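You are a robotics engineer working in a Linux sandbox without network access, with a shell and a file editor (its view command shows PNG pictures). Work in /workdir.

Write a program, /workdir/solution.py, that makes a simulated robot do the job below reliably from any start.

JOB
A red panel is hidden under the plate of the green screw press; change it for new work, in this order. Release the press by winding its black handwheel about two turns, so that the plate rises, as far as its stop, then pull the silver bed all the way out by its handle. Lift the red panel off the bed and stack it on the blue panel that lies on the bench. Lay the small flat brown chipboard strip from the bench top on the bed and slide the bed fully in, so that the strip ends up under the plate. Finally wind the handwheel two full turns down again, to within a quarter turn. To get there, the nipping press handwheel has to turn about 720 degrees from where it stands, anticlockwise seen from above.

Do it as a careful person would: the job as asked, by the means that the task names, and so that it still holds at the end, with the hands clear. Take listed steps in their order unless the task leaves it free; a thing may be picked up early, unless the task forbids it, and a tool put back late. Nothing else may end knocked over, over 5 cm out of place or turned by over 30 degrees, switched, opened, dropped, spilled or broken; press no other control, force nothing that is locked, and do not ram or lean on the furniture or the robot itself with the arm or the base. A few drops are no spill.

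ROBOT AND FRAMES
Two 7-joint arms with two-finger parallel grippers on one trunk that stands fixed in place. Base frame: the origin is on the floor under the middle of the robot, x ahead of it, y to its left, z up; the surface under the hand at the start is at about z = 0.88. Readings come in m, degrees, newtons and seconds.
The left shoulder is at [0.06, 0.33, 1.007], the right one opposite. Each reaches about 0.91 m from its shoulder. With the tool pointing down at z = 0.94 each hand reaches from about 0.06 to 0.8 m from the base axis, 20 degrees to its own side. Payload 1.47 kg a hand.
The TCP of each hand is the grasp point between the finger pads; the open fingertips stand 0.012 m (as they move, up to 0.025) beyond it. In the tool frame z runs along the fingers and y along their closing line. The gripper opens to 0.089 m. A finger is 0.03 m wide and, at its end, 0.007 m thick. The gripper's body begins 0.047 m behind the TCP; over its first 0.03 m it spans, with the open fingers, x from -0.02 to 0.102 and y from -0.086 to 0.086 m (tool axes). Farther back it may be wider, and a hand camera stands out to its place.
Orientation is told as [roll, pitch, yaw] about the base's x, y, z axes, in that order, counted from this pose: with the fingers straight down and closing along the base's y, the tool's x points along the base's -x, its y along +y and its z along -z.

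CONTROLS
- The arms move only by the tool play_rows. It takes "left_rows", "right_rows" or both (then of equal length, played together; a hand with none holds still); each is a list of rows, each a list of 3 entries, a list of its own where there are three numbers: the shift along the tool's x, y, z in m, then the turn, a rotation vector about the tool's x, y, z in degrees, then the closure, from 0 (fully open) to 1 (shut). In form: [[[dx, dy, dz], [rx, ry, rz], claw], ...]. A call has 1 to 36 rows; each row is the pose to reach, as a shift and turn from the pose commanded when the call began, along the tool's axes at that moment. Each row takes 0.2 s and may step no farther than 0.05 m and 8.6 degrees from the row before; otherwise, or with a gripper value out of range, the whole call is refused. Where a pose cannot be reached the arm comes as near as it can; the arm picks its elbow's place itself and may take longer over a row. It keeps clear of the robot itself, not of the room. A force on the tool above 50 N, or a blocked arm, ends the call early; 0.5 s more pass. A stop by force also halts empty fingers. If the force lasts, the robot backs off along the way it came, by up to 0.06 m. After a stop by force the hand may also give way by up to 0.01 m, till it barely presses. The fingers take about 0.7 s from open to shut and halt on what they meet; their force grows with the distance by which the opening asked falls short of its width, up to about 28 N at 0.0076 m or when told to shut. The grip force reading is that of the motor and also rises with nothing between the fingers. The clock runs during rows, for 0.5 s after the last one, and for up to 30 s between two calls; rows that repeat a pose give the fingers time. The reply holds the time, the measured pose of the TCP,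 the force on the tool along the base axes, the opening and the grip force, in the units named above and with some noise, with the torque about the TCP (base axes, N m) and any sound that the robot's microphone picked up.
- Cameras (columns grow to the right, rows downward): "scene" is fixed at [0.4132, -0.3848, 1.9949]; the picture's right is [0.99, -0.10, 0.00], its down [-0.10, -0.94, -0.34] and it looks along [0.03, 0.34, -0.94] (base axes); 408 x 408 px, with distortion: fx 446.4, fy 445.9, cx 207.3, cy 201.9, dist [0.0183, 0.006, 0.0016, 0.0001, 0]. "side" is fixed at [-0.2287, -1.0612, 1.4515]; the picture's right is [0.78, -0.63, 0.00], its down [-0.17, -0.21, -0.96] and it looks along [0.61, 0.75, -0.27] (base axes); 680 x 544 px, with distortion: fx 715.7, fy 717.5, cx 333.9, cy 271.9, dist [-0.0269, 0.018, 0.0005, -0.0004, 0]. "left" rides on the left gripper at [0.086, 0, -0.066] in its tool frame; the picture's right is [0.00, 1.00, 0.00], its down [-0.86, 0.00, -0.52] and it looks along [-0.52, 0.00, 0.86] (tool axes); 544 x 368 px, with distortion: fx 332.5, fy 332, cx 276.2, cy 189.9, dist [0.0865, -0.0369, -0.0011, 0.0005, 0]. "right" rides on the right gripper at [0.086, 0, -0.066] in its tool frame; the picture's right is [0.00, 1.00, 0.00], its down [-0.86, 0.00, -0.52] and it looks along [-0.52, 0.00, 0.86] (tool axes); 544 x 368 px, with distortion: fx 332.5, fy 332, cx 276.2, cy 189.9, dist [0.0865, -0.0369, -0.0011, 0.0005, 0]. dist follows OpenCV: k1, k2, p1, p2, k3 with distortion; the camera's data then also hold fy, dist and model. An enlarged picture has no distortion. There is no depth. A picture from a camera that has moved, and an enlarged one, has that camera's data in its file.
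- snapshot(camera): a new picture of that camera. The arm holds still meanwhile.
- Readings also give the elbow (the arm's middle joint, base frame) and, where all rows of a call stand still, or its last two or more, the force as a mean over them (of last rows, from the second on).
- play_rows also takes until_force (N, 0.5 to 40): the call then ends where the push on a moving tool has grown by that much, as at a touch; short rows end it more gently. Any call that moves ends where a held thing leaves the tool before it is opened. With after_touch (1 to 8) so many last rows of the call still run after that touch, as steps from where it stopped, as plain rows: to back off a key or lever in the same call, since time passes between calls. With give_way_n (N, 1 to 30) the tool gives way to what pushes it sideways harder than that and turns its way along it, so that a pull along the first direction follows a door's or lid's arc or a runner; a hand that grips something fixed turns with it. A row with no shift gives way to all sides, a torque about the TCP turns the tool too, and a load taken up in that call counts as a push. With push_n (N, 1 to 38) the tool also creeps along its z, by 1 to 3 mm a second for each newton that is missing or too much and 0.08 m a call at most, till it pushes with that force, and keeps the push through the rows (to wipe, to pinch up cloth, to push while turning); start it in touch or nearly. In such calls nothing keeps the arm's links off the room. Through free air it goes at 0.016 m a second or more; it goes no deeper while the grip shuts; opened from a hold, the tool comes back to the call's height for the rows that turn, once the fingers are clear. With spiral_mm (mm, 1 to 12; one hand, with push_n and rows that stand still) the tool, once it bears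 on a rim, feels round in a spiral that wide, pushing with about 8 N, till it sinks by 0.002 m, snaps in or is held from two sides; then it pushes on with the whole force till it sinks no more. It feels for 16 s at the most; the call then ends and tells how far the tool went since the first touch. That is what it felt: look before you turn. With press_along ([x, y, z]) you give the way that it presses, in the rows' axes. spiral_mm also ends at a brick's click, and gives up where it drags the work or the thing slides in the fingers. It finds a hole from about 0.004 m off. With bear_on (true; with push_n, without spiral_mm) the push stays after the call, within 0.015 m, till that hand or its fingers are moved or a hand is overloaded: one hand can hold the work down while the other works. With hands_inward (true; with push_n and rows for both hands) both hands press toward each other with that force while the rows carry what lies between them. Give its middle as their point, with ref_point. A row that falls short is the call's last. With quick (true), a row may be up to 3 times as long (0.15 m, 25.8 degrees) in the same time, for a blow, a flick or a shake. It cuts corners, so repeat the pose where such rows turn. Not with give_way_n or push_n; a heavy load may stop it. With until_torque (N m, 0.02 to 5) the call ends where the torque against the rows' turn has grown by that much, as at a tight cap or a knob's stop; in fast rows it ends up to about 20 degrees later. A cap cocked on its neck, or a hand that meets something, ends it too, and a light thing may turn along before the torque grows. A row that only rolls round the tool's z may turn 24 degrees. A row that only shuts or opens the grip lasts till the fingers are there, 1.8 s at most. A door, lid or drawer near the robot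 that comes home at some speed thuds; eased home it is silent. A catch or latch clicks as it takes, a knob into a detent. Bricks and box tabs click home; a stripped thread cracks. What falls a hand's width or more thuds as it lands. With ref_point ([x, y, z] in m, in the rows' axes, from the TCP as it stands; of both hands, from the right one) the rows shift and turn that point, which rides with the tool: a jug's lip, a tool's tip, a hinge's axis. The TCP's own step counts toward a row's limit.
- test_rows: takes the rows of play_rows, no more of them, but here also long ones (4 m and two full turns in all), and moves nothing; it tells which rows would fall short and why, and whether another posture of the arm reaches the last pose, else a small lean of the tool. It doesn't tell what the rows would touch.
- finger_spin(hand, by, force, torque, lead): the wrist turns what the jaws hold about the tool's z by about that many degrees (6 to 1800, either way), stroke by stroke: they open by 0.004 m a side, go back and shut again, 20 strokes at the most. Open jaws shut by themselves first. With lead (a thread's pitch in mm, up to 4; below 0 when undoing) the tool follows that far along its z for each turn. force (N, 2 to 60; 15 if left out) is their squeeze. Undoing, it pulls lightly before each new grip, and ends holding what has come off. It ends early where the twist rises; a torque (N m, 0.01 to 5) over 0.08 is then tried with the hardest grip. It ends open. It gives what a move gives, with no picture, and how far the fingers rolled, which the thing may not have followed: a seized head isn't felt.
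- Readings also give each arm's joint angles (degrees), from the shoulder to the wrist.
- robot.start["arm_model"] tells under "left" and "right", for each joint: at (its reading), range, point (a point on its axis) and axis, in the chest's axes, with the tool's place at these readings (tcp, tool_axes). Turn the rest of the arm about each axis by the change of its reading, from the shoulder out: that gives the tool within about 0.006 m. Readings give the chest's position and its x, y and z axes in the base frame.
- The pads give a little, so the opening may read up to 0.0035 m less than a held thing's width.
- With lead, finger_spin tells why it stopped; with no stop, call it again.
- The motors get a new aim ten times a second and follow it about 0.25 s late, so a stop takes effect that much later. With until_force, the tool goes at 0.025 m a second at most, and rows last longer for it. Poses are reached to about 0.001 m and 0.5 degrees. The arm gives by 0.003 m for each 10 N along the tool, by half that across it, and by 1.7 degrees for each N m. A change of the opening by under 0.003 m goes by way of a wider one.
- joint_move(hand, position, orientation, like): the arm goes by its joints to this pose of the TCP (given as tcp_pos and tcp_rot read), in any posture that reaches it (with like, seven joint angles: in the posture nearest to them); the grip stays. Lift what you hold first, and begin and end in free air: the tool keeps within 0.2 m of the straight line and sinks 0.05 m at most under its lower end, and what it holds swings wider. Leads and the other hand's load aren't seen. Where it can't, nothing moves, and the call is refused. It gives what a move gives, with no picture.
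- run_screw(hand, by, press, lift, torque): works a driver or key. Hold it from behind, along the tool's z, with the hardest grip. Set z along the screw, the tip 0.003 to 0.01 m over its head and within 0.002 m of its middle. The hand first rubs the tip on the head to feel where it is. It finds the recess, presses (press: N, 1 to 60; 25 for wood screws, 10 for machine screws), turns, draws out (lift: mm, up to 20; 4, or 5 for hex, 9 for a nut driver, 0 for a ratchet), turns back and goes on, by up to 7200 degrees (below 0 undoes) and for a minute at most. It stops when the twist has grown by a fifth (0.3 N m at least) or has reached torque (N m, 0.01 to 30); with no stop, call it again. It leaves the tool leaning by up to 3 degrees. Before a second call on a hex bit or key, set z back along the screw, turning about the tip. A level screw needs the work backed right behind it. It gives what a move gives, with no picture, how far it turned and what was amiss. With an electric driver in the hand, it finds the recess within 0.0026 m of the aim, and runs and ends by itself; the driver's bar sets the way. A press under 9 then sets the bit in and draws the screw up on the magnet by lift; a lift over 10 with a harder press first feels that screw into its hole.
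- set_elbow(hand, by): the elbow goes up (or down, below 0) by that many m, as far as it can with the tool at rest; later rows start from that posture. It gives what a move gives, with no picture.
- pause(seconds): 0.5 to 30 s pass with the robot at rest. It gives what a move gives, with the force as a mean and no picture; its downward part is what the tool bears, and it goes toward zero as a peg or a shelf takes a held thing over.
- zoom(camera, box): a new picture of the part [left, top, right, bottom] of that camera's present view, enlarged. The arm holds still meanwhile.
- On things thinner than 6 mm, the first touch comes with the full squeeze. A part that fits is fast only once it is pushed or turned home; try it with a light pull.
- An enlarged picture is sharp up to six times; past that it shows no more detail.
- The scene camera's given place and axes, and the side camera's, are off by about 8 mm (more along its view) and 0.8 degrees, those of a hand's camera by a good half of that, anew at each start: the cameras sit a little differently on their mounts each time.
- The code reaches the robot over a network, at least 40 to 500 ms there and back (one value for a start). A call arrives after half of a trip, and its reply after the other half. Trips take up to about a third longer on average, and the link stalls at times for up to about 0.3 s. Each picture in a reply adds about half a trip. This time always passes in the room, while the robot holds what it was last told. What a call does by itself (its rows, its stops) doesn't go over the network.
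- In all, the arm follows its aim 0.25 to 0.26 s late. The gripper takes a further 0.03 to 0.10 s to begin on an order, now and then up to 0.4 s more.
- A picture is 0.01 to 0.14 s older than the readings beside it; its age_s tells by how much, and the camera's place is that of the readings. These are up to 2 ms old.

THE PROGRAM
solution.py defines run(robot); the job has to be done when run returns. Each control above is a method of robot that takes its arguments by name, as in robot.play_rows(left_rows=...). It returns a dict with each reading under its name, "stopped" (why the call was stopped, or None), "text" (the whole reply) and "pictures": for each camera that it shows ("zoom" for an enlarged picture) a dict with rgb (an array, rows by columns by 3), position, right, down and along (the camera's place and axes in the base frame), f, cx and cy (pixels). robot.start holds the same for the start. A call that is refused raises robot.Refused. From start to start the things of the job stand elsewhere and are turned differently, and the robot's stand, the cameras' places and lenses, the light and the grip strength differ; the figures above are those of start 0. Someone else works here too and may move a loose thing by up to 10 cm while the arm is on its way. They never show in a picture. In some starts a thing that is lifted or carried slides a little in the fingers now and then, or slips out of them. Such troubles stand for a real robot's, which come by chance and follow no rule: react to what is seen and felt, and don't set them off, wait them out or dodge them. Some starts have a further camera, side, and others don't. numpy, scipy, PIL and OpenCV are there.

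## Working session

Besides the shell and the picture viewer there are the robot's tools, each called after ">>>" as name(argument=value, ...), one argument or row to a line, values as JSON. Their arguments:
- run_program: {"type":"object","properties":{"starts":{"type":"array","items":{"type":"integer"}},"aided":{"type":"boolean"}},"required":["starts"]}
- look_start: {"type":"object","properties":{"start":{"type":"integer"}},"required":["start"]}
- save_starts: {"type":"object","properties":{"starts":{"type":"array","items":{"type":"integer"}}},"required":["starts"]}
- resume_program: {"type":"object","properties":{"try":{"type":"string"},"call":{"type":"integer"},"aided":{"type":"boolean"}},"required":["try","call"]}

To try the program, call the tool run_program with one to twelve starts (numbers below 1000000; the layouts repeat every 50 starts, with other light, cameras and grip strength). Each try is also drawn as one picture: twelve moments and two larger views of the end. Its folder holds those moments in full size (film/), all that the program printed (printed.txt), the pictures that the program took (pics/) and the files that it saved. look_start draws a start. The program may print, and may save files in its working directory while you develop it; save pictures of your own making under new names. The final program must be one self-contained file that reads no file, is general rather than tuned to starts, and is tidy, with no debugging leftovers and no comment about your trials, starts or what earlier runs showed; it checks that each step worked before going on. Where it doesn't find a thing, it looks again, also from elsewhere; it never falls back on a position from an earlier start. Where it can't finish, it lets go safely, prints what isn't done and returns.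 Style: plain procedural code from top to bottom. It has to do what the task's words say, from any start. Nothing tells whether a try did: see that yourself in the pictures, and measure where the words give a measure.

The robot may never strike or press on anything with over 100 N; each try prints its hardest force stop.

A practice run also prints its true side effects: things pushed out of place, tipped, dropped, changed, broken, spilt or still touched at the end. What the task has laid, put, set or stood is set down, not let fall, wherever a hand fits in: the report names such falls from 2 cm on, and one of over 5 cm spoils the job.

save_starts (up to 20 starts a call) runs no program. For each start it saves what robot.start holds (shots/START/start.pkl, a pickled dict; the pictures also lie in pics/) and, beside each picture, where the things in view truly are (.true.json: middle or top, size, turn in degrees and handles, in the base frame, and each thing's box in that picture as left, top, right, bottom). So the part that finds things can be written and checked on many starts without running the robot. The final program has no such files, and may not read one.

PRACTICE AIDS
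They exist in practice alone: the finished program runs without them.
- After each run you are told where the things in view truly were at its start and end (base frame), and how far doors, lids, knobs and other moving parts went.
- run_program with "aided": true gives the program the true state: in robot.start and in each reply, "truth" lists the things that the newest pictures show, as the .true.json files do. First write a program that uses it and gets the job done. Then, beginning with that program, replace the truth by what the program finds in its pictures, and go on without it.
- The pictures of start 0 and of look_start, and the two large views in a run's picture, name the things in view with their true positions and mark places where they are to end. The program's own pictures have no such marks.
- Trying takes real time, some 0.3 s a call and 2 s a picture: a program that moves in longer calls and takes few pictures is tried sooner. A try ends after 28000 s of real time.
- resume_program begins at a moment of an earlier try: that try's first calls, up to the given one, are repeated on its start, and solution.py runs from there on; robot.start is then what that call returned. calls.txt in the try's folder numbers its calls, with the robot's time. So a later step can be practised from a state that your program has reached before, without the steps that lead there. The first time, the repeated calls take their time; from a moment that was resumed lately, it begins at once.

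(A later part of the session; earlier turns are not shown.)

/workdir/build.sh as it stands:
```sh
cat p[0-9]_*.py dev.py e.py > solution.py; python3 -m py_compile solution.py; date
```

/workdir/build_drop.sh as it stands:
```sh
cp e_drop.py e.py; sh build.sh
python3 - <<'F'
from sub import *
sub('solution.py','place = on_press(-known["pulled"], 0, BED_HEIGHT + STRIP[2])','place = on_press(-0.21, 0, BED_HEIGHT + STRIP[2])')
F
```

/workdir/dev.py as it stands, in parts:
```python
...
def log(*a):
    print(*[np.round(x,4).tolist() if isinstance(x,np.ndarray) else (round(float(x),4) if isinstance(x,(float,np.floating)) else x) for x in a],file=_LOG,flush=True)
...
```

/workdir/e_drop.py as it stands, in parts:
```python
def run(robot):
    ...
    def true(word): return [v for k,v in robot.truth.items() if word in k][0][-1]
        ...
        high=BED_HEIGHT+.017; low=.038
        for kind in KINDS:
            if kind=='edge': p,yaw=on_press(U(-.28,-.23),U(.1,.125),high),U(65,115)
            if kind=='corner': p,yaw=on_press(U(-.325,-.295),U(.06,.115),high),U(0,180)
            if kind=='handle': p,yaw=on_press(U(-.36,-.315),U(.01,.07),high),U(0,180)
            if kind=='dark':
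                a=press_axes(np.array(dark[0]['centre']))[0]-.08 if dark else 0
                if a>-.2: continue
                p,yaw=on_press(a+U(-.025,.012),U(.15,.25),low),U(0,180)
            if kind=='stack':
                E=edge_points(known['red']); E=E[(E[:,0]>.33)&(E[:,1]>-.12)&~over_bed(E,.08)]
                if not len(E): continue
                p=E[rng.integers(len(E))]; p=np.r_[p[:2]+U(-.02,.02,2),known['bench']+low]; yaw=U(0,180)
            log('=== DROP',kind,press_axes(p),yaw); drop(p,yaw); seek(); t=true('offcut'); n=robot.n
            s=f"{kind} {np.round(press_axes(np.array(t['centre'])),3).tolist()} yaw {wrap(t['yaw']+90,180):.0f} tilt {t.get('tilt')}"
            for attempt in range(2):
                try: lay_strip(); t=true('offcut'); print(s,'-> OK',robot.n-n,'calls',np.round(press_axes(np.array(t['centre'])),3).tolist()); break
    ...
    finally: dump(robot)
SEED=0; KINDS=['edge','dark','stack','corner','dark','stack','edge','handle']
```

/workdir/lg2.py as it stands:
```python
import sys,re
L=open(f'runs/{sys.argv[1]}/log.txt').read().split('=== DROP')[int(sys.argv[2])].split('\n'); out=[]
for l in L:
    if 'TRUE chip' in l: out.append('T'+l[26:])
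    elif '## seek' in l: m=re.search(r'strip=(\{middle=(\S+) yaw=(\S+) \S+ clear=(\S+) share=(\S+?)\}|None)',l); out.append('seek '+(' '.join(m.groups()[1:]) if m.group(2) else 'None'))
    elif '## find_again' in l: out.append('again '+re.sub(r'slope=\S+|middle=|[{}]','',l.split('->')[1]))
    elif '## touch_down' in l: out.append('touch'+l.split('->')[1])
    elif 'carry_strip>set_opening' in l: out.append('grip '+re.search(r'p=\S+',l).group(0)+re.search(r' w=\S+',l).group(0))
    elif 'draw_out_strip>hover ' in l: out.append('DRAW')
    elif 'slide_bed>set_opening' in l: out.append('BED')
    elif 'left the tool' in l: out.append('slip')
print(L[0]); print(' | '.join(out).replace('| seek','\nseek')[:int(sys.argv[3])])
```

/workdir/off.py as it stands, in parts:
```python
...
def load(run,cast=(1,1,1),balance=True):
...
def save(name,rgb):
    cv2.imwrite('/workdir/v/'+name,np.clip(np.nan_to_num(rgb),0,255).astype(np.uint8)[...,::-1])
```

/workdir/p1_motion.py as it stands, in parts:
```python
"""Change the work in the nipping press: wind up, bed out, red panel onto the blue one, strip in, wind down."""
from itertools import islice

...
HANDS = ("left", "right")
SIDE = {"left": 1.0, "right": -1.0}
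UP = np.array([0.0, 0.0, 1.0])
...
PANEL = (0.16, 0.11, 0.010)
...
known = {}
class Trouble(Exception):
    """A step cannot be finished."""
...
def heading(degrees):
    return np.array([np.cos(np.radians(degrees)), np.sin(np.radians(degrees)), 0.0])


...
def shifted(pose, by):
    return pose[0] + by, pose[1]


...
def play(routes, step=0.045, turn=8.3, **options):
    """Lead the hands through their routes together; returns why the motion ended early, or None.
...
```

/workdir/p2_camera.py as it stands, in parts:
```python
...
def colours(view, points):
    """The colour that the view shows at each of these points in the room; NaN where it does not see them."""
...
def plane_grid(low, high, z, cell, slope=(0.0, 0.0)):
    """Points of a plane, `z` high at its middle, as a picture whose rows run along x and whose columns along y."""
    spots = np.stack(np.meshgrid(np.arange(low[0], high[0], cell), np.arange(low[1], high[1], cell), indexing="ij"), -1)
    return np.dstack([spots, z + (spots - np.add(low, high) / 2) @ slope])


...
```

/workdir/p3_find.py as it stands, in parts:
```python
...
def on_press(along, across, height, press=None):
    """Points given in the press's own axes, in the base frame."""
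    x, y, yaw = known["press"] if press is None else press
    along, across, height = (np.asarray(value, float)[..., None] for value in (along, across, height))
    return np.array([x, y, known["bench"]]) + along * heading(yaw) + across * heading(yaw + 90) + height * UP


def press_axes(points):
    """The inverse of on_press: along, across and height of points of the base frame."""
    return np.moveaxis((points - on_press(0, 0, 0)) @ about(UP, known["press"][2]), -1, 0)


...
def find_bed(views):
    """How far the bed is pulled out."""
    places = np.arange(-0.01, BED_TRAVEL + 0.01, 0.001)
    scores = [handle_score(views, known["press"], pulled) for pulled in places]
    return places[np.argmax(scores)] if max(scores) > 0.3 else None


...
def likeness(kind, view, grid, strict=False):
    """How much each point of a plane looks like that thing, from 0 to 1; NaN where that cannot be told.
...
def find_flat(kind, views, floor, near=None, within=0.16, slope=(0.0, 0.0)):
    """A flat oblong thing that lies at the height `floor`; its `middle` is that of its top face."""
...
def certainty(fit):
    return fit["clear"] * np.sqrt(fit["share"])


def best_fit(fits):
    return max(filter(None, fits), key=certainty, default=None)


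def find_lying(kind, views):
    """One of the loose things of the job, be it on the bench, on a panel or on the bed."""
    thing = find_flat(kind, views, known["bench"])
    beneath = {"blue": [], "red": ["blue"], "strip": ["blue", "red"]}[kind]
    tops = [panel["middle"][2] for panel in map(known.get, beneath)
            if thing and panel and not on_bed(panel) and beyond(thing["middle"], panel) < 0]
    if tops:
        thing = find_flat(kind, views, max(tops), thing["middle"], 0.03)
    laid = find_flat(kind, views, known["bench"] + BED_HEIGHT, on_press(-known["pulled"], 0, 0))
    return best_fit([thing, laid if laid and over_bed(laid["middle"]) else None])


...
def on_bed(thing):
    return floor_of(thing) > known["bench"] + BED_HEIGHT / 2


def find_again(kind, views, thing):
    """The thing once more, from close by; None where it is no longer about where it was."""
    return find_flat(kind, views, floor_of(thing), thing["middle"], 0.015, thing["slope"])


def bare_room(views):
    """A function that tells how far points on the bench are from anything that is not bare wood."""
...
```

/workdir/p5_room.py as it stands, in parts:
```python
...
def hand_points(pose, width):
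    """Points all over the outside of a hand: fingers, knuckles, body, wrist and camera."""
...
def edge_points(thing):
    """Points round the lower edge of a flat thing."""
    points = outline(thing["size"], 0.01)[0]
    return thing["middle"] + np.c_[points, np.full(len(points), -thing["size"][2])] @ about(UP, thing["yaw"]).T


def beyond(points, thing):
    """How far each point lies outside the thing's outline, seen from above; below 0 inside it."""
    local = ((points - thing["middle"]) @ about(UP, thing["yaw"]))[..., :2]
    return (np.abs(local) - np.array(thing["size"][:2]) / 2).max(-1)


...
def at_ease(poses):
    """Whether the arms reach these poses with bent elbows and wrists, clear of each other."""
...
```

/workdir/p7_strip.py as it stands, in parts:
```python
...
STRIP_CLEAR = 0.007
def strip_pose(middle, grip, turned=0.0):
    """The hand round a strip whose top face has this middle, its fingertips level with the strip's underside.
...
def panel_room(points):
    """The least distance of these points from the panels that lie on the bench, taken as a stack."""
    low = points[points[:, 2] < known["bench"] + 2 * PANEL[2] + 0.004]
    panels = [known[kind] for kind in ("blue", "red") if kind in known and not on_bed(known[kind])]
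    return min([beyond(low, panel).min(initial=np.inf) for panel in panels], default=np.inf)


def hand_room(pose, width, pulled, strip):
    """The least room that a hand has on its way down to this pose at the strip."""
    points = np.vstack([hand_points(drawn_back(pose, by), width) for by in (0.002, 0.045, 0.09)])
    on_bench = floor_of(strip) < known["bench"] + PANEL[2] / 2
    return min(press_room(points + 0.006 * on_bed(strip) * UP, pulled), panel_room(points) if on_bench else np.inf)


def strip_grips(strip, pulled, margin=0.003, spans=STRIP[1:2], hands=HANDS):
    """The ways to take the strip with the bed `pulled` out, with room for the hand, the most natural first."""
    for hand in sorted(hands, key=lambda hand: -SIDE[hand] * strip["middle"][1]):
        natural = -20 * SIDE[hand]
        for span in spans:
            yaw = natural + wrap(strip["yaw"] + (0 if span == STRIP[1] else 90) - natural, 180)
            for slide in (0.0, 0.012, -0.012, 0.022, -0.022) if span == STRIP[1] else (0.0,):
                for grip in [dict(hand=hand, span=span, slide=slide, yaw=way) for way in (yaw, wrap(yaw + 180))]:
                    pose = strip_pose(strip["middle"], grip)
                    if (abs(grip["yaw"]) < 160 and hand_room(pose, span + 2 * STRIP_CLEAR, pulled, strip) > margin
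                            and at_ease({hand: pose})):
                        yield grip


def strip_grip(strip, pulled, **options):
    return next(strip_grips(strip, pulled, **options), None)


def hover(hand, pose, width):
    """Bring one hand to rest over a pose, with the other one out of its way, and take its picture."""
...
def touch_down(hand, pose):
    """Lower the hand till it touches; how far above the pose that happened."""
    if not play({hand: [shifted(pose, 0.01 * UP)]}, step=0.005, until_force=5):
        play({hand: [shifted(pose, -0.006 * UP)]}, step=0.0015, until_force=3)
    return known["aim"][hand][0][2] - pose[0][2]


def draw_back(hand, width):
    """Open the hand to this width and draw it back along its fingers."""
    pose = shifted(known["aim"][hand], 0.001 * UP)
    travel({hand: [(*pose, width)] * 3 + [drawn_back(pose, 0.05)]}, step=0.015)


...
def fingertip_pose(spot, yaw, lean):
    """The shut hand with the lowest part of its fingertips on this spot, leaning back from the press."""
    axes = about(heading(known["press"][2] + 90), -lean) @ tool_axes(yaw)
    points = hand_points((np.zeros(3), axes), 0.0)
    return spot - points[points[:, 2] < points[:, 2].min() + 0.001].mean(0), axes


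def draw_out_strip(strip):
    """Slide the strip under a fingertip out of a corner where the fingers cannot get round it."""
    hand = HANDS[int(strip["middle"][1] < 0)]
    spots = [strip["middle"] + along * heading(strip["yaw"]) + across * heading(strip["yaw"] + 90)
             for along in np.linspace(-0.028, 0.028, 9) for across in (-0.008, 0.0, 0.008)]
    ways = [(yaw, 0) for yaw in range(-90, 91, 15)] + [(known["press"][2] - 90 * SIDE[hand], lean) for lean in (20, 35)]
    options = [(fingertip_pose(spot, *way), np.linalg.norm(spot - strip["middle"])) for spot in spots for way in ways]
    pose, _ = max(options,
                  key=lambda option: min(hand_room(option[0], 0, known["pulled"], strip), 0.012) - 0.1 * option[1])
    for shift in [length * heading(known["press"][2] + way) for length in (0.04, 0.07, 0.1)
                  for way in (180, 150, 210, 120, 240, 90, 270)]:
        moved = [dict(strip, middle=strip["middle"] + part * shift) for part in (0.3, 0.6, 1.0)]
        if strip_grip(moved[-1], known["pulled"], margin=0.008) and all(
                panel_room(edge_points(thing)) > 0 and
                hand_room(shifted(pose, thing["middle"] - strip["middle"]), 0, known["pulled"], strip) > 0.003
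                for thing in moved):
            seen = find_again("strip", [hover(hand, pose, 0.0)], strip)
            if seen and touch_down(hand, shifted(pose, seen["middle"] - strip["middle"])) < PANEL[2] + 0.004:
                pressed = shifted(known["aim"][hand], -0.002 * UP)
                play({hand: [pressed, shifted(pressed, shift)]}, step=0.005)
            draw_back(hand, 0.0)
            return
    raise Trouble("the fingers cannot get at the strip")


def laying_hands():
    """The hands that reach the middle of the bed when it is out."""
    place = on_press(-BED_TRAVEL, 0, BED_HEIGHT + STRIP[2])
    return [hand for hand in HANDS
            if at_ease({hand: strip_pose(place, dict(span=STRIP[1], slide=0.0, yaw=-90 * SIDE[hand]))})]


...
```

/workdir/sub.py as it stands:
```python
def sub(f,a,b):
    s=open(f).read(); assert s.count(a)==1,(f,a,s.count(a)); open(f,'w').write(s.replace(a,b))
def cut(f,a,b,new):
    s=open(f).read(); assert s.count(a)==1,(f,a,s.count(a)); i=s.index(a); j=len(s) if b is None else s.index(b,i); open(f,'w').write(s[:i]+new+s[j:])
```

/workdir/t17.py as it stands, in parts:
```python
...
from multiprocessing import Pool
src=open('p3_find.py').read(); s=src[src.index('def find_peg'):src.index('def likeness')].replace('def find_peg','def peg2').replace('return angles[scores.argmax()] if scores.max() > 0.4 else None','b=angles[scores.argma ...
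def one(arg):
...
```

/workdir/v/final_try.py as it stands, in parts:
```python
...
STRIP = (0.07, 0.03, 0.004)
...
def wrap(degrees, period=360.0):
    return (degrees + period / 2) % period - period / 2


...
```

```bash
cd /workdir && ls runs | grep -E '^03[0-9]'; python3 lg2.py 032_start29 -1 2600; echo; python3 lg2.py 032_start4 -1 2200; echo; python3 lg2.py 032_start20 -1 1800
```

```text
030_start15
030_start20
030_start22
030_start29
030_start4
030_start7
031_start20
031_start22
031_start29
031_start4
031_start7
032_start20
032_start29
032_start4
032_start7
 dark [-0.2717, 0.1991, 0.038] 52.6508
seek [0.529,-0.0178,0.9255] 85.615 0.994 1.000 | again  [0.5289,-0.0175,0.9255] yaw=85.383  clear=0.891 share=1.000 | touch 0.000 | grip p=[0.5285,-0.0176,0.9475] w=0.0303 | slip | T[0.477, 0.089, 0.882] -97.0 0 
seek [0.4762,0.0884,0.8835] -6.981 0.875 1.000 
seek [0.4766,0.0885,0.8835] -6.975 0.905 1.000 | BED 
seek [0.4766,0.088,0.8835] -6.943 0.914 1.000 | again  [0.477,0.0889,0.8835] yaw=-6.972  clear=1.000 share=0.938 | touch -0.000 | grip p=[0.4772,0.0883,0.9049] w=0.0303 | touch 0.001 | T[0.48, 0.345, 0.882] -97.0 0 
seek [0.4797,0.3444,0.8835] -7.075 0.993 1.000 | BED 
seek [0.4796,0.3444,0.8835] -7.000 0.963 1.000 | again  [0.4798,0.3444,0.8835] yaw=-7.164  clear=0.980 share=0.917 | touch -0.001 | grip p=[0.4797,0.3442,0.9049] w=0.0301 | slip | T[0.49, 0.185, 0.891] -150.0 17 
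seek [0.4891,0.1841,0.8835] -62.565 0.952 0.979 | again  [0.4876,0.188,0.8835] yaw=-61.122  clear=0.932 share=0.875 | touch 0.010 | grip p=[0.4895,0.1879,0.9186] w=0.0196 | T[0.487, 0.182, 0.89] -149.0 16 
seek [0.4859,0.1806,0.8835] -61.817 0.900 1.000 | again  [0.4845,0.1844,0.8835] yaw=-60.846  clear=0.920 share=0.812 | touch 0.009 | grip p=[0.4853,0.1848,0.9171] w=0.0185 | T[0.481, 0.177, 0.889] -155.0 15 
seek [0.4802,0.1763,0.8835] -67.513 0.839 1.000 | BED 
seek [0.4806,0.176,0.8835] -67.443 0.867 1.000 | BED 
seek [0.48,0.1763,0.8835] -66.791 0.840 1.000 | DRAW | again  [0.4807,0.1791,0.8835] yaw=-64.822  clear=0.978 share=0.771 | touch 0.009 
seek [0.4799,0.1761,0.8835] -67.246 0.835 1.000 | DRAW | again  [0.4809,0.1799,0.8835] yaw=-63.187  clear=0.967 share=0.708 | touch 0.009 
seek [0.4809,0.1759,0.8835] -67.452 0.850 1.000 | DRAW | again  [0.4814,0.1797,0.8835] yaw=-65.252  clear=0.970 share=0.750 | touch 0.009 | T[0.482, 0.177, 0.889] -155.0 15 
seek [0.4809,0.176,0.8835] -67.325 0.844 1.000 | DRAW | again  [0.4819,0.1794,0.8835] yaw=-63.678  clear=0.965 share=0.646 | touch 0.009 
seek [0.481,0.1758,0.8835] -67.582 0.840 1.000 | DRAW | again  [0.4819,0.1793,0.8835] yaw=-63.580  clear=0.964 share=0.708 | touch 0.010 
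seek [0.4811,0.176,0.8835] -67.392 0.831 1.000 | again  [0.4804,0.179,0.8835] yaw=-66.400  clear=0.939 share=0.896 | touch 0.009 | grip p=[0.4805,0.1791,0.916] w=0.018 | T[0.474, 0.174, 0.888] -161.0 13 
seek [0.4734,0.1724,0.8835] -71.016 0.905 0.979 | again  [0.4719,0.175,0.8835] yaw=-70.942  clear=0.934 share=0.875 | touch 0.010 | grip p=[0.4712,0.1762,0.9151] w=0.0178 | T[0.467, 0.171, 0.887] -161.0 12 
seek [0.4666,0.1697,0.8835] -70.670 0.899 1.000 | BED 
seek [0.4668,0.1697,0.8835] -71.314 0.862 0.979 | BED 
seek [0.4666,0.17,0.8835] -70.99

 stack [-0.4335, -0.1197, 0.038] 127.0182
seek [0.5355,0.0735,0.9256] 89.718 1.000 1.000 | again  [0.5354,0.0743,0.9256] yaw=90.000  clear=0.991 share=1.000 | touch -0.000 | grip p=[0.5357,0.0734,0.9474] w=0.0298 | T[0.31, -0.049, 0.894] -142.0 19 
seek None 
seek [0.3017,-0.04,0.8836] -57.074 0.781 0.667 | again  None 
seek [0.3021,-0.0406,0.8836] -57.775 0.729 0.667 | again  None 
seek [0.302,-0.0401,0.8836] -57.805 0.791 0.625 | BED 
seek [0.3021,-0.0408,0.8836] -57.100 0.733 0.667 | BED 
seek [0.3022,-0.0401,0.8836] -56.140 0.753 0.667 | DRAW | again  None 
seek [0.3021,-0.0406,0.8836] -57.624 0.769 0.667 | DRAW | again  None 
seek [0.3017,-0.0396,0.8836] -56.909 0.784 0.625 | DRAW | again  None 
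seek [0.3019,-0.0404,0.8836] -56.900 0.746 0.646 | DRAW | again  None 
seek None | BED 
seek [0.3021,-0.0404,0.8836] -57.258 0.745 0.667 | BED 
seek [0.3015,-0.0398,0.8836] -57.099 0.773 0.667 | again  None 
seek [0.3019,-0.0399,0.8836] -56.903 0.756 0.667 | again  None 
seek [0.3018,-0.0399,0.8836] -57.279 0.774 0.688 | again  None 
seek [0.3017,-0.0398,0.8836] -57.483 0.782 0.667 | again  None 
seek [0.3015,-0.0396,0.8836] -57.091 0.776 0.625 | BED 
seek [0.3016,-0.0399,0.8836] -57.358 0.793 0.625 | BED 
seek [0.3021,-0.0401,0.8836] -57.979 0.743 0.646 | DRAW | again  None 
seek [0.3018,-0.0398,0.8836] -57.433 0.782 0.667 | DRAW | again  [0.312,-0.0427,0.8836] yaw=-43.346  clear=0.483 share=0.833 | touch 0.017 | T[0.31, -0.048, 0.894] -142.0 19 
seek [0.3022,-0.0404,0.8836] -57.343 0.743 0.667 | DRAW | again  [0.3121,-0.0432,0.8836] yaw=-42.884  clear=0.651 share=1.000 | touch 0.017 
seek [0.3018,-0.0397,0.8836] -57.279 0.785 0.625 | DRAW | again  None 
seek None | BED 
seek [0.3015,-0.0395,0.8836] -57.037 0.789 0.625 | BED 
seek [0.3022,-0.0403,0.8836] -56.981 0.753 0.667 | again  None 
seek [0.3025,-0.0404,0.8836] -57.422 0.763 0.667 | again  None

 stack [-0.3866, -0.029, 0.038] 20.2444
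seek [0.5338,0.0144,0.9257] 89.282 0.933 1.000 | again  [0.5339,0.0153,0.9257] yaw=89.649  clear=0.981 share=1.000 | touch -0.000 | grip p=[0.534,0.0153,0.9476] w=0.0304 | T[0.358, -0.007, 0.902] -68.0 0 
seek [0.6581,0.2121,0.8837] 89.476 0.676 0.438 
seek None | BED | T[0.359, -0.006, 0.902] -68.0 0 
seek [0.3586,-0.0067,0.9037] 22.578 0.973 0.729 | BED | T[0.357, -0.006, 0.902] -68.0 0 
seek None | BED 
seek None | BED | T[0.351, -0.008, 0.902] -67.0 0 
seek None | BED 
seek None
```

```bash
cd /workdir && mkdir -p v/bak033 && cp p[0-9]_*.py v/bak033/ && python3 - <<'F'
from sub import *
sub('p3_find.py','''    tops = [panel["middle"][2] for panel in map(known.get, beneath)
            if thing and panel and not on_bed(panel) and beyond(thing["middle"], panel) < 0]
    if tops:
        thing = find_flat(kind, views, max(tops), thing["middle"], 0.03)
''','''    for panel in filter(None, map(known.get, beneath)):
        above = None if on_bed(panel) else find_flat(kind, views, panel["middle"][2], panel["middle"], 0.1)
        if above and beyond(above["middle"], panel) < 0:
            thing = above if thing and beyond(thing["middle"], panel) < 0 else best_fit([thing, above])
''')
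s=open('p7_strip.py').read()
a=s.index('def draw_out_strip'); b=s.index('def laying_hands')
new='''def pressing_pose(strip, ways):
    """Where a fingertip best presses on the strip, and in which of these ways: with room, and over bare wood."""
    def merit(option):
        pose = fingertip_pose(option[0], *option[1])
        footing = known["bare_room"](hand_points(pose, 0.0)[:9]).min()
        return (min(hand_room(pose, 0.0, known["pulled"], strip), 0.012) + min(footing, 0.012) / 2
                - 0.1 * np.linalg.norm(option[0] - strip["middle"]))

    spots = [strip["middle"] + along * heading(strip["yaw"]) + across * heading(strip["yaw"] + 90)
             for along in np.linspace(-0.028, 0.028, 9) for across in (-0.012, -0.006, 0.0, 0.006, 0.012)]
    spot, way = max(product(spots, ways), key=merit)
    return fingertip_pose(spot, *way), way


def draw_out_strip(strip):
    """Slide the strip under a fingertip out of a corner, or off an edge, where the fingers cannot get round it."""
    hand, inward = HANDS[int(strip["middle"][1] < 0)], known["press"][2]
    ways = [(yaw, 0) for yaw in range(-90, 91, 15)] + [(inward - 90 * SIDE[hand], lean) for lean in (20, 35)]
    pose, way = pressing_pose(strip, ways)
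    shifts = [length * heading(inward + aside) for length in (0.04, 0.07, 0.1)
              for aside in (180, 150, 210, 120, 240, 90, 270)]
    for shift in sorted(shifts, key=lambda shift: known["bare_room"](edge_points(strip) + shift).min() < 0.015):
        moved = [dict(strip, middle=strip["middle"] + part * shift) for part in (0.3, 0.6, 1.0)]
        least_room = min(panel_room(edge_points(strip)), 0)
        if strip_grip(moved[-1], known["pulled"], margin=0.008) and all(
                panel_room(edge_points(thing)) > least_room and
                hand_room(shifted(pose, thing["middle"] - strip["middle"]), 0.0, known["pulled"], strip) > 0.003
                for thing in moved):
            strip = find_again("strip", [hover(hand, pose, 0.0)], strip) or strip
            if touch_down(hand, pressing_pose(strip, [way])[0]) < PANEL[2] + 0.004:
                pressed = shifted(known["aim"][hand], -0.002 * UP)
                play({hand: [pressed, shifted(pressed, shift)]}, step=0.005)
            draw_back(hand, 0.0)
            return
    raise Trouble("the fingers cannot get at the strip")


'''
open('p7_strip.py','w').write(s[:a]+new+s[b:])
sub('p1_motion.py','from itertools import islice','from itertools import islice, product')
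F
grep -l "draw_out_strip" runs/02*/log.txt | tr '\n' ' '; cat t30.py | head -30
```

```text
runs/020_start8/log.txt runs/021_start58/log.txt runs/024_start69/log.txt runs/025_start108/log.txt runs/027_start119/log.txt runs/029_start158/log.txt from off import *
import re
d,V=load('029_start129'); b=known['balance']; known.update(d['known']); known['balance']=b
vs=[v for v in V if 149<=v['n']<=153]
save('s79.png',np.hstack([v['rgb'] for v in vs[:3]]))
for f in sorted(glob.glob('runs/0[12][0-9]_*/log.txt')):
    if f<'runs/017': continue
    L=open(f).read().split('\n'); P=None
    for i,l in enumerate(L):
        m=re.search(r'find_press.*\[(.*)\]',l)
        if m: P=np.array(m.group(1).split(','),float)
        if 'left the tool' in l and 'carry_strip' in L[i-1]:
            n=re.search(r'n=(\d+) p=\[([^\]]*)\]',L[i-1]); row=re.search(r'row (\d+)',l).group(1)
            t=next((x for x in L[i:] if 'TRUE chip' in x),'')
            p=np.array(n.group(2).split(','),float)
            p0=next(np.array(re.search(r'p=\[([^\]]*)\]',x).group(1).split(','),float) for x in L[i::-1] if 'set_opening' in x)
            print(f[5:-8],f'row {row}/{n.group(1)}',(p[:2]-P[:2]).round(3) if P is not None else p,'dist %.2f'%np.linalg.norm(p-p0),t[26:])
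```

```bash
cd /workdir && python3 - <<'F'
from sub import *
sub('p7_strip.py','''        least_room = min(panel_room(edge_points(strip)), 0)
''','')
sub('p7_strip.py','''              for aside in (180, 150, 210, 120, 240, 90, 270)]
''','''              for aside in (180, 150, 210, 120, 240, 90, 270)]
    least_room = min(panel_room(edge_points(strip)), 0)
''')
F
cat > t31.py <<'F'
from off import *
for run in ('032_start29','032_start4','032_start20'):
    d,V=load(run); b=known['balance']; known.update(d['known']); known['balance']=b
    S=[v for v in V if 'seek' in v['who']]
    out=[]
    for k in (2,6,10):
        vs=S[-k:][:2]
        T=[t for v in vs for t in v['truth']]
        bed=[t for t in T if 'bed' in t['name'] and 'now' in t]
        known['pulled']=find_bed(vs) or 0.0
        t0=time.process_time(); s=find_lying('strip',vs); dt=time.process_time()-t0
        tr=[t for t in T if 'offcut' in t['name']]
        print(run,k,'pulled',round(known['pulled'],3),s and (s['middle'],round(s['yaw']),round(certainty(s),2)),'true',tr and (tr[0]['centre'],tr[0]['yaw']),f'{dt:.1f}s')
        if s:
            known['bare_room']=bare_room(vs)
            t0=time.process_time(); pose,way=pressing_pose(s,[(y,0) for y in range(-90,91,15)])
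            tips=hand_points(pose,0)[:9]
            print('    press at',tips.mean(0)-s['middle'],way,'footing',known['bare_room'](tips).min().round(3),'panel room',round(panel_room(tips),3),f'{time.process_time()-t0:.1f}s')
F
python3 t31.py
```

```text
032_start29 2 pulled 0.151 (array([0.4679, 0.1695, 0.8835]), -71, np.float64(0.9)) true ([0.469, 0.17, 0.887], -161.0) 8.5s
    press at [ 0.  0. -0.] (-90, 0) footing 0.024 panel room 0.369 1.2s
032_start29 6 pulled 0.151 (array([0.4675, 0.1693, 0.8835]), -71, np.float64(0.91)) true ([0.468, 0.171, 0.887], -161.0) 8.1s
    press at [-0.  0. -0.] (-90, 0) footing 0.024 panel room 0.369 1.4s
032_start29 10 pulled 0.151 (array([0.4674, 0.1696, 0.8835]), -71, np.float64(0.89)) true ([0.468, 0.171, 0.887], -161.0) 8.6s
    press at [ 0.  0. -0.] (-90, 0) footing 0.024 panel room 0.369 1.2s
032_start4 2 pulled 0.151 (array([ 0.3113, -0.0545,  0.8836]), -58, np.float64(0.42)) true ([0.31, -0.048, 0.894], -142.0) 10.0s
    press at [-0.0037  0.0059 -0.    ] (45, 0) footing 0.016 panel room 0.013 1.1s
032_start4 6 pulled 0.151 None true ([0.31, -0.048, 0.894], -142.0) 8.7s
032_start4 10 pulled 0.017 None true ([0.31, -0.048, 0.894], -142.0) 6.9s
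032_start20 2 pulled 0.015 None true ([0.351, -0.008, 0.902], -67.0) 10.7s
032_start20 6 pulled 0.013 (array([ 0.3498, -0.0082,  0.9037]), 23, np.float64(0.68)) true ([0.351, -0.008, 0.902], -67.0) 9.4s
    press at [0.0065 0.0027 0.    ] (-90, 0) footing 0.014 panel room inf 1.1s
032_start20 10 pulled 0.151 None true ([0.351, -0.008, 0.902], -67.0) 16.9s
```

```bash
cd /workdir && cat > t32.py <<'F'
from off import *
rows=[]
for run,k in (('032_start29',2),('032_start4',6),('032_start20',2),('032_start20',10)):
    d,V=load(run); b=known['balance']; known.update(d['known']); known['balance']=b
    S=[v for v in V if 'seek' in v['who']]
    vs=S[-k:][:2]; known['pulled']=find_bed(vs) or 0.0
    tr=[t for v in vs for t in v['truth'] if 'offcut' in t['name']][0]; c=np.array(tr['centre'])
    g=plane_grid(c[:2]-.1,c[:2]+.1,c[2]+.002,0.001)[::-1,::-1]
    br=bare_room(vs)(g.reshape(-1,3)).reshape(200,200)
    rows.append(np.hstack([colours(v,g) for v in vs]+[np.dstack([255*likeness('strip',v,g)]*3) for v in vs]+[np.dstack([np.minimum(br/0.03,1)*255]*3)]))
    print(run,[ (v['n'],v['position'].round(2)) for v in vs])
save('s80.png',np.vstack(rows))
F
python3 t32.py
```

```text
032_start29 [(645, array([0.5 , 0.21, 1.3 ])), (646, array([ 0.5 , -0.21,  1.3 ]))]Traceback (most recent call last):
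  File "/workdir/t32.py", line 9, in <module>
    br=bare_room(vs)(g.reshape(-1,3)).reshape(200,200)
ValueError: cannot reshape array of size 40200 into shape (200,200)
```

View /workdir/v/s80.png

```text
The path /workdir/v/s80.png does not exist. Please provide a valid path.
```

```bash
cd /workdir && sed -i 's/g=plane_grid(c\[:2\]-.1,c\[:2\]+.1,c\[2\]+.002,0.001)\[::-1,::-1\]/g=plane_grid(c[:2]-.1,c[:2]+.1,c[2]+.002,0.001)[:200,:200][::-1,::-1]/' t32.py && python3 t32.py
```

```text
032_start29 [(645, array([0.5 , 0.21, 1.3 ])), (646, array([ 0.5 , -0.21,  1.3 ]))]
032_start4 [(955, array([0.43, 0.15, 1.22])), (956, array([ 0.43, -0.15,  1.22]))]
032_start20 [(471, array([0.54, 0.13, 1.17])), (472, array([ 0.54, -0.13,  1.17]))]
032_start20 [(445, array([0.54, 0.14, 1.16])), (446, array([ 0.54, -0.13,  1.16]))]
```

View /workdir/v/s80.png

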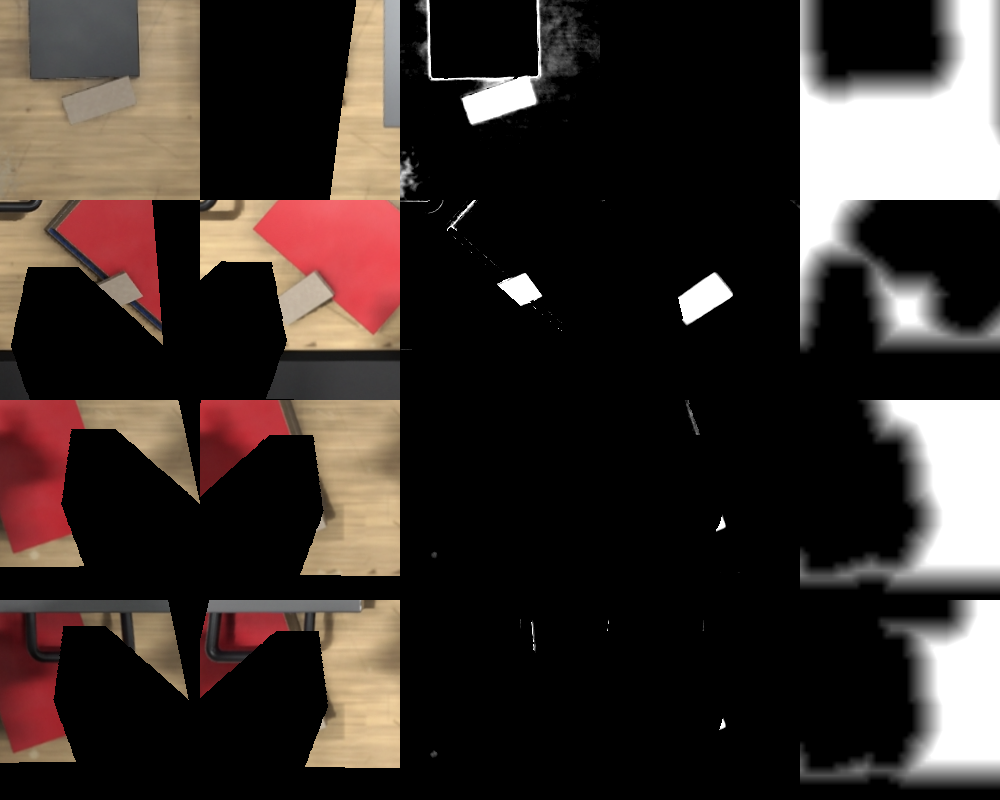

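```bash
cd /workdir && grep -n "draw_out_strip" runs/032_start29/log.txt | grep -v "look" | sed -n 1,9p | cut -c1-230; echo; grep -h -A0 "draw_out_strip" runs/029_start158/log.txt | grep -v look | head -7 | cut -c1-230; grep -B1 -A3 "carry_strip>set_opening" runs/032_start29/log.txt | tail -12 | cut -c1-230
```

```text
613:466 t=934.7 draw_out_strip>hover   | l n=16 p=[0.4814,0.1763,0.9966] F=[-0.5,0.3,-0.1] w=0.0003 g=21.9 q=[34,-5,-13,117,-1,67,-68] | r n=16 p=[0.4208,-0.3005,1.2205] F=[0.1,-0.5,0.4] w=0.0886 g=0.1 q=[10,-36,-2,116,-5,75,8]
614:467 t=935.8 lay_strip>draw_out_strip>hover>settle pause {'seconds': 0.5}
617:469 t=939.9 draw_out_strip>touch_down  {'until_force': 5} | l n=16 p=[0.4807,0.1787,0.9193] F=[-0.1,0.0,0.0] w=0.0003 g=22.9 q=[33,-1,-13,126,0,54,-69]
618:470 t=941.3 draw_out_strip>touch_down  {'until_force': 3} | l n=11 p=[0.481,0.1787,0.9171] F=[0.0,0.5,0.5] w=0.0003 g=22.7 q=[33,0,-13,126,0,54,-69]
621:471 t=943.7 lay_strip>draw_out_strip   | l n=9 p=[0.4404,0.1791,0.9154] F=[-0.7,-0.1,-0.5] w=0.0003 g=22.8 q=[33,-8,-11,134,-2,53,-66]
622:472 t=945.8 draw_out_strip>draw_back   | l n=7 p=[0.4412,0.1786,0.9662] F=[0.2,0.1,-0.6] w=0.0003 g=22.5 q=[33,-11,-11,129,-2,62,-66]
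628:477 t=963.5 draw_out_strip>hover   | l n=16 p=[0.4799,0.1758,0.9996] F=[0.2,0.2,0.3] w=0.0 g=23.4 q=[31,-5,-10,117,-1,68,-68] | r n=16 p=[0.4203,-0.2998,1.2193] F=[0.0,0.4,-0.3] w=0.0886 g=0.0 q=[9,-36,-1,116,-4,76,8]
629:478 t=964.5 lay_strip>draw_out_strip>hover>settle pause {'seconds': 0.5}
632:480 t=969.0 draw_out_strip>touch_down  {'until_force': 5} | l n=17 p=[0.4808,0.181,0.918] F=[0.5,0.0,0.1] w=0.0 g=22.8 q=[30,-1,-10,126,0,54,-70]

73 t=180.0 draw_out_strip>hover   | l n=15 p=[0.4948,0.1004,0.9806] F=[0.6,-0.4,-0.5] w=0.0 g=22.8 q=[17,-12,13,139,-33,26,-32] | r n=15 p=[0.4198,-0.3003,1.2193] F=[-0.6,0.2,-0.3] w=0.0886 g=0.1 q=[28,-38,-12,115,-15,77,17]
74 t=181.4 move_strip_aside>draw_out_strip>hover>settle pause {'seconds': 0.5}
--
76 t=186.7 draw_out_strip>touch_down  {'until_force': 5} | l n=17 p=[0.5479,0.1022,0.918] F=[-0.2,-0.5,-0.4] w=0.0 g=22.2 q=[12,2,13,132,-51,19,-19]
77 t=189.7 draw_out_strip>touch_down  {'until_force': 3} | l n=11 p=[0.5485,0.1014,0.9069] F=[0.3,0.7,0.3] w=0.0 g=22.8 q=[12,4,12,132,-55,18,-15]
--
78 t=192.4 clear_strip>move_strip_aside>draw_out_strip   | l n=9 p=[0.5087,0.1015,0.9069] F=[2.3,1.1,4.6] w=0.0 g=22.9 q=[13,-1,13,139,-56,18,-11]
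--
532 t=1090.2 lay_strip>carry_strip   | l n=1 p=[0.48,0.179,0.9146] F=[-0.7,1.0,0.6] w=0.0441 g=0.0 q=[15,0,4,127,0,54,-46]
533 t=1091.4 lay_strip>carry_strip>set_opening   | l n=1 p=[0.4805,0.1791,0.916] F=[0.44,0.05,1.7] w=0.018 g=0.0 q=[15,0,4,126,0,54,-46]
534 t=1093.4 carry_strip>draw_back   | l n=7 p=[0.4793,0.1793,0.9659] F=[0.4,0.0,-0.4] w=0.0438 g=0.0 q=[15,-4,4,122,0,62,-47]
535 t=1095.8 seek   | l n=9 p=[0.4444,0.2102,1.2099] F=[-0.4,-1.2,-0.2] w=0.089 g=0.0 q=[4,-27,11,109,0,76,16] | r n=9 p=[0.4449,-0.2097,1.2093] F=[-0.6,-0.1,0.6] w=0.0886 g=0.0 q=[8,-27,8,110,-2,75,17]
536 t=1096.9 lay_strip>seek>settle pause {'seconds': 0.5}
--
545 t=1113.2 lay_strip>carry_strip   | l n=1 p=[0.471,0.1763,0.9146] F=[-0.2,0.0,0.3] w=0.0435 g=0.0 q=[18,-2,1,128,0,53,-50]
546 t=1114.2 lay_strip>carry_strip>set_opening   | l n=1 p=[0.4712,0.1762,0.9151] F=[-0.08,0.15,0.24] w=0.0178 g=0.2 q=[18,-2,1,128,0,53,-50]
547 t=1116.2 carry_strip>draw_back   | l n=7 p=[0.4714,0.1762,0.9654] F=[-0.5,0.0,0.4] w=0.0437 g=0.1 q=[18,-5,1,123,0,61,-50]
548 t=1118.6 seek   | l n=9 p=[0.444,0.2105,1.209] F=[0.0,-0.1,0.7] w=0.0888 g=0.0 q=[6,-27,10,110,-1,76,16] | r n=9 p=[0.4443,-0.2098,1.2095] F=[1.0,0.6,0.5] w=0.0886 g=0.1 q=[8,-27,9,109,-2,76,17]
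549 t=1119.7 lay_strip>seek>settle pause {'seconds': 0.5}
```

```bash
cd /workdir && python3 - <<'F'
from sub import *
sub('p7_strip.py','''def strip_grips(strip''','''def footing(pose, width):
    """How much bare wood there is round the fingertips of a hand in this pose."""
    return known["bare_room"](hand_points(pose, width)[:9]).min()


def strip_grips(strip''')
s=open('p7_strip.py').read()
a=s.index('''            for slide in (0.0, 0.012, -0.012, 0.022, -0.022) if span'''); b=s.index('def strip_grip(')
s=s[:a]+'''            slides = (0.0, 0.012, -0.012, 0.022, -0.022) if span == STRIP[1] else (0.0,)
            grips = [dict(hand=hand, span=span, slide=slide, yaw=way) for slide in slides
                     for way in (yaw, wrap(yaw + 180)) if abs(way) < 160]
            width = span + 2 * STRIP_CLEAR
            for grip in sorted(grips, key=lambda grip: footing(strip_pose(strip["middle"], grip), width) < 0.003):
                pose = strip_pose(strip["middle"], grip)
                if hand_room(pose, width, pulled, strip) > margin and at_ease({hand: pose}):
                    yield grip


'''+s[b:]
a=s.index('def pressing_pose'); b=s.index('def laying_hands')
s=s[:a]+'''def pressing_pose(strip, ways):
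    """Where a fingertip best presses on the strip, and in which of these ways: with room, and over bare wood."""
    def merit(option):
        pose = fingertip_pose(option[0], *option[1])
        return (min(hand_room(pose, 0.0, known["pulled"], strip), 0.012) + min(footing(pose, 0.0), 0.012) / 2
                - 0.1 * np.linalg.norm(option[0] - strip["middle"]))

    spots = [strip["middle"] + along * heading(strip["yaw"]) + across * heading(strip["yaw"] + 90)
             for along in np.linspace(-0.028, 0.028, 9) for across in (-0.01, -0.005, 0.0, 0.005, 0.01)]
    spot, way = max(product(spots, ways), key=merit)
    return fingertip_pose(spot, *way), way


def draw_out_strip(strip, tried=0):
    """Slide the strip under a fingertip out of a corner, or off an edge, where the fingers cannot get round it.

    Where that has been `tried` before, it is drawn another way.
    """
    hand, inward = HANDS[int(strip["middle"][1] < 0)], known["press"][2]
    ways = [(yaw, 0) for yaw in range(-90, 91, 15)] + [(inward - 90 * SIDE[hand], lean) for lean in (20, 35)]
    pose, way = pressing_pose(strip, ways)
    edge = edge_points(strip)

    def frees(shift):
        return strip_grip(dict(strip, middle=strip["middle"] + shift), known["pulled"], margin=0.008) and all(
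            panel_room(edge + part * shift) > min(panel_room(edge), 0) and
            hand_room(shifted(pose, part * shift), 0.0, known["pulled"], strip) > 0.003 for part in (0.3, 0.6, 1.0))

    shifts = [length * heading(inward + aside) for length in (0.04, 0.07, 0.1)
              for aside in (180, 120, 240, 150, 210, 90, 270)]
    shifts.sort(key=lambda shift: known["bare_room"](edge + shift).min() < 0.015)
    shifts = list(islice(filter(frees, shifts), tried + 1))
    if not shifts:
        raise Trouble("the fingers cannot get at the strip")
    strip = find_again("strip", [hover(hand, pose, 0.0)], strip) or strip
    if touch_down(hand, pressing_pose(strip, [way])[0]) < PANEL[2] + 0.004:
        pressed = shifted(known["aim"][hand], -0.002 * UP)
        play({hand: [pressed] * 3 + [shifted(pressed, shifts[-1])]}, step=0.005)
    draw_back(hand, 0.0)


'''+s[b:]
s=s.replace('''            draw_out_strip(strip)
        elif grip''','''            draw_out_strip(strip, misses - 3)
        elif grip''')
open('p7_strip.py','w').write(s)
sub('e_drop.py',"""                p,yaw=on_press(a+U(-.025,.012),U(.15,.25),low),U(0,180)""","""                c=np.array(dark[-1]['centre']); a=press_axes(c)[0]-.08
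                p,yaw=on_press(a+U(-.022,.0),U(.16,.25),low),U(0,180)""")
sub('e_drop.py',"""SEED=0; KINDS=['edge','dark','stack','corner','dark','stack','edge','handle']""","""SEED=1; KINDS=['dark','stack','dark','stack','dark','stack']""")
F
python3 - <<'F'
import json,glob,numpy as np
for s in range(30):
    P=None;D=[];B=None
    for f in glob.glob(f'/workdir/shots/{s}/pics/*.true.json'):
        for t in json.load(open(f))['things']:
            if 'handwheel' in t['name']: P=np.array(t['pivot'])
            if 'panel' in t['name'] and 'centre' in t: D.append(tuple(t['centre']))
    d=[round(c[0]-P[0]-.08,2) for c in set(D) if abs(c[1]-P[1]-.22)<.003 and c[2]<.89]
    b=[(round(c[0],2),round(c[1],2)) for c in set(D) if abs(c[2]-.885)<.002 and c[0]<.6 and abs(c[1]-P[1]-.22)>.003]
    print(s,d,b,end=' | ')
F
sh build_drop.sh; awk 'length>120' p[0-9]_*.py
```

```text
0 [] [(0.37, -0.27)] | 1 [] [(0.41, -0.27)] | 2 [] [(0.51, -0.3)] | 3 [] [(0.49, -0.17)] | 4 [] [(0.37, -0.1)] | 5 [] [(0.45, -0.11)] | 6 [] [(0.31, -0.09)] | 7 [] [(0.41, -0.04)] | 8 [] [(0.41, -0.36)] | 9 [] [(0.37, 0.11)] | 10 [] [(0.53, -0.33)] | 11 [] [(0.54, -0.24)] | 12 [] [(0.32, -0.43)] | 13 [] [(0.51, 0.05)] | 14 [] [(0.35, -0.24)] | 15 [] [(0.36, 0.08)] | 16 [] [(0.49, 0.04)] | 17 [] [(0.4, -0.09)] | 18 [] [(0.49, 0.05)] | 19 [] [(0.34, -0.09)] | 20 [] [(0.39, 0.05)] | 21 [] [(0.38, -0.37)] | 22 [] [(0.49, -0.19)] | 23 [] [(0.36, -0.32)] | 24 [] [(0.46, -0.24)] | 25 [] [(0.55, -0.17)] | 26 [] [(0.48, 0.03)] | 27 [] [(0.51, -0.11)] | 28 [] [(0.33, -0.16)] | 29 [] [(0.35, -0.28)] | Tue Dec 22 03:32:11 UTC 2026
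```

```bash
cd /workdir && python3 - <<'F'
import pickle,glob,re,numpy as np
seen={}
for f in sorted(glob.glob('runs/02[1-9]_*/log.txt')):
    s=int(f.split('start')[1].split('/')[0])%50
    if s in seen: continue
    L=open(f).read(); m=re.search(r'find_press.*\[(.*)\]',L)
    if not m: continue
    P=np.array(m.group(1).split(','),float)
    for c in re.findall(r'TRUE .*panel.*?\[(.*?)\]',L)+re.findall(r'TRUE [^\[]*\[(.*?)\]',L):
        c=np.array(c.split(','),float)
        if abs(c[1]-P[1]-.22)<.003 and abs(c[2]-.885)<.002: seen[s]=round(c[0]-P[0]-.08,2); break
print(sorted(seen.items()))
F
```

```text
[(2, np.float64(-0.23)), (3, np.float64(-0.22)), (4, np.float64(-0.24)), (5, np.float64(-0.26)), (6, np.float64(-0.24)), (10, np.float64(-0.24)), (11, np.float64(-0.24)), (12, np.float64(-0.25)), (15, np.float64(-0.22)), (16, np.float64(-0.21)), (20, np.float64(-0.26)), (21, np.float64(-0.26)), (22, np.float64(-0.25)), (26, np.float64(-0.23)), (27, np.float64(-0.2)), (28, np.float64(-0.2)), (29, np.float64(-0.25))]
```

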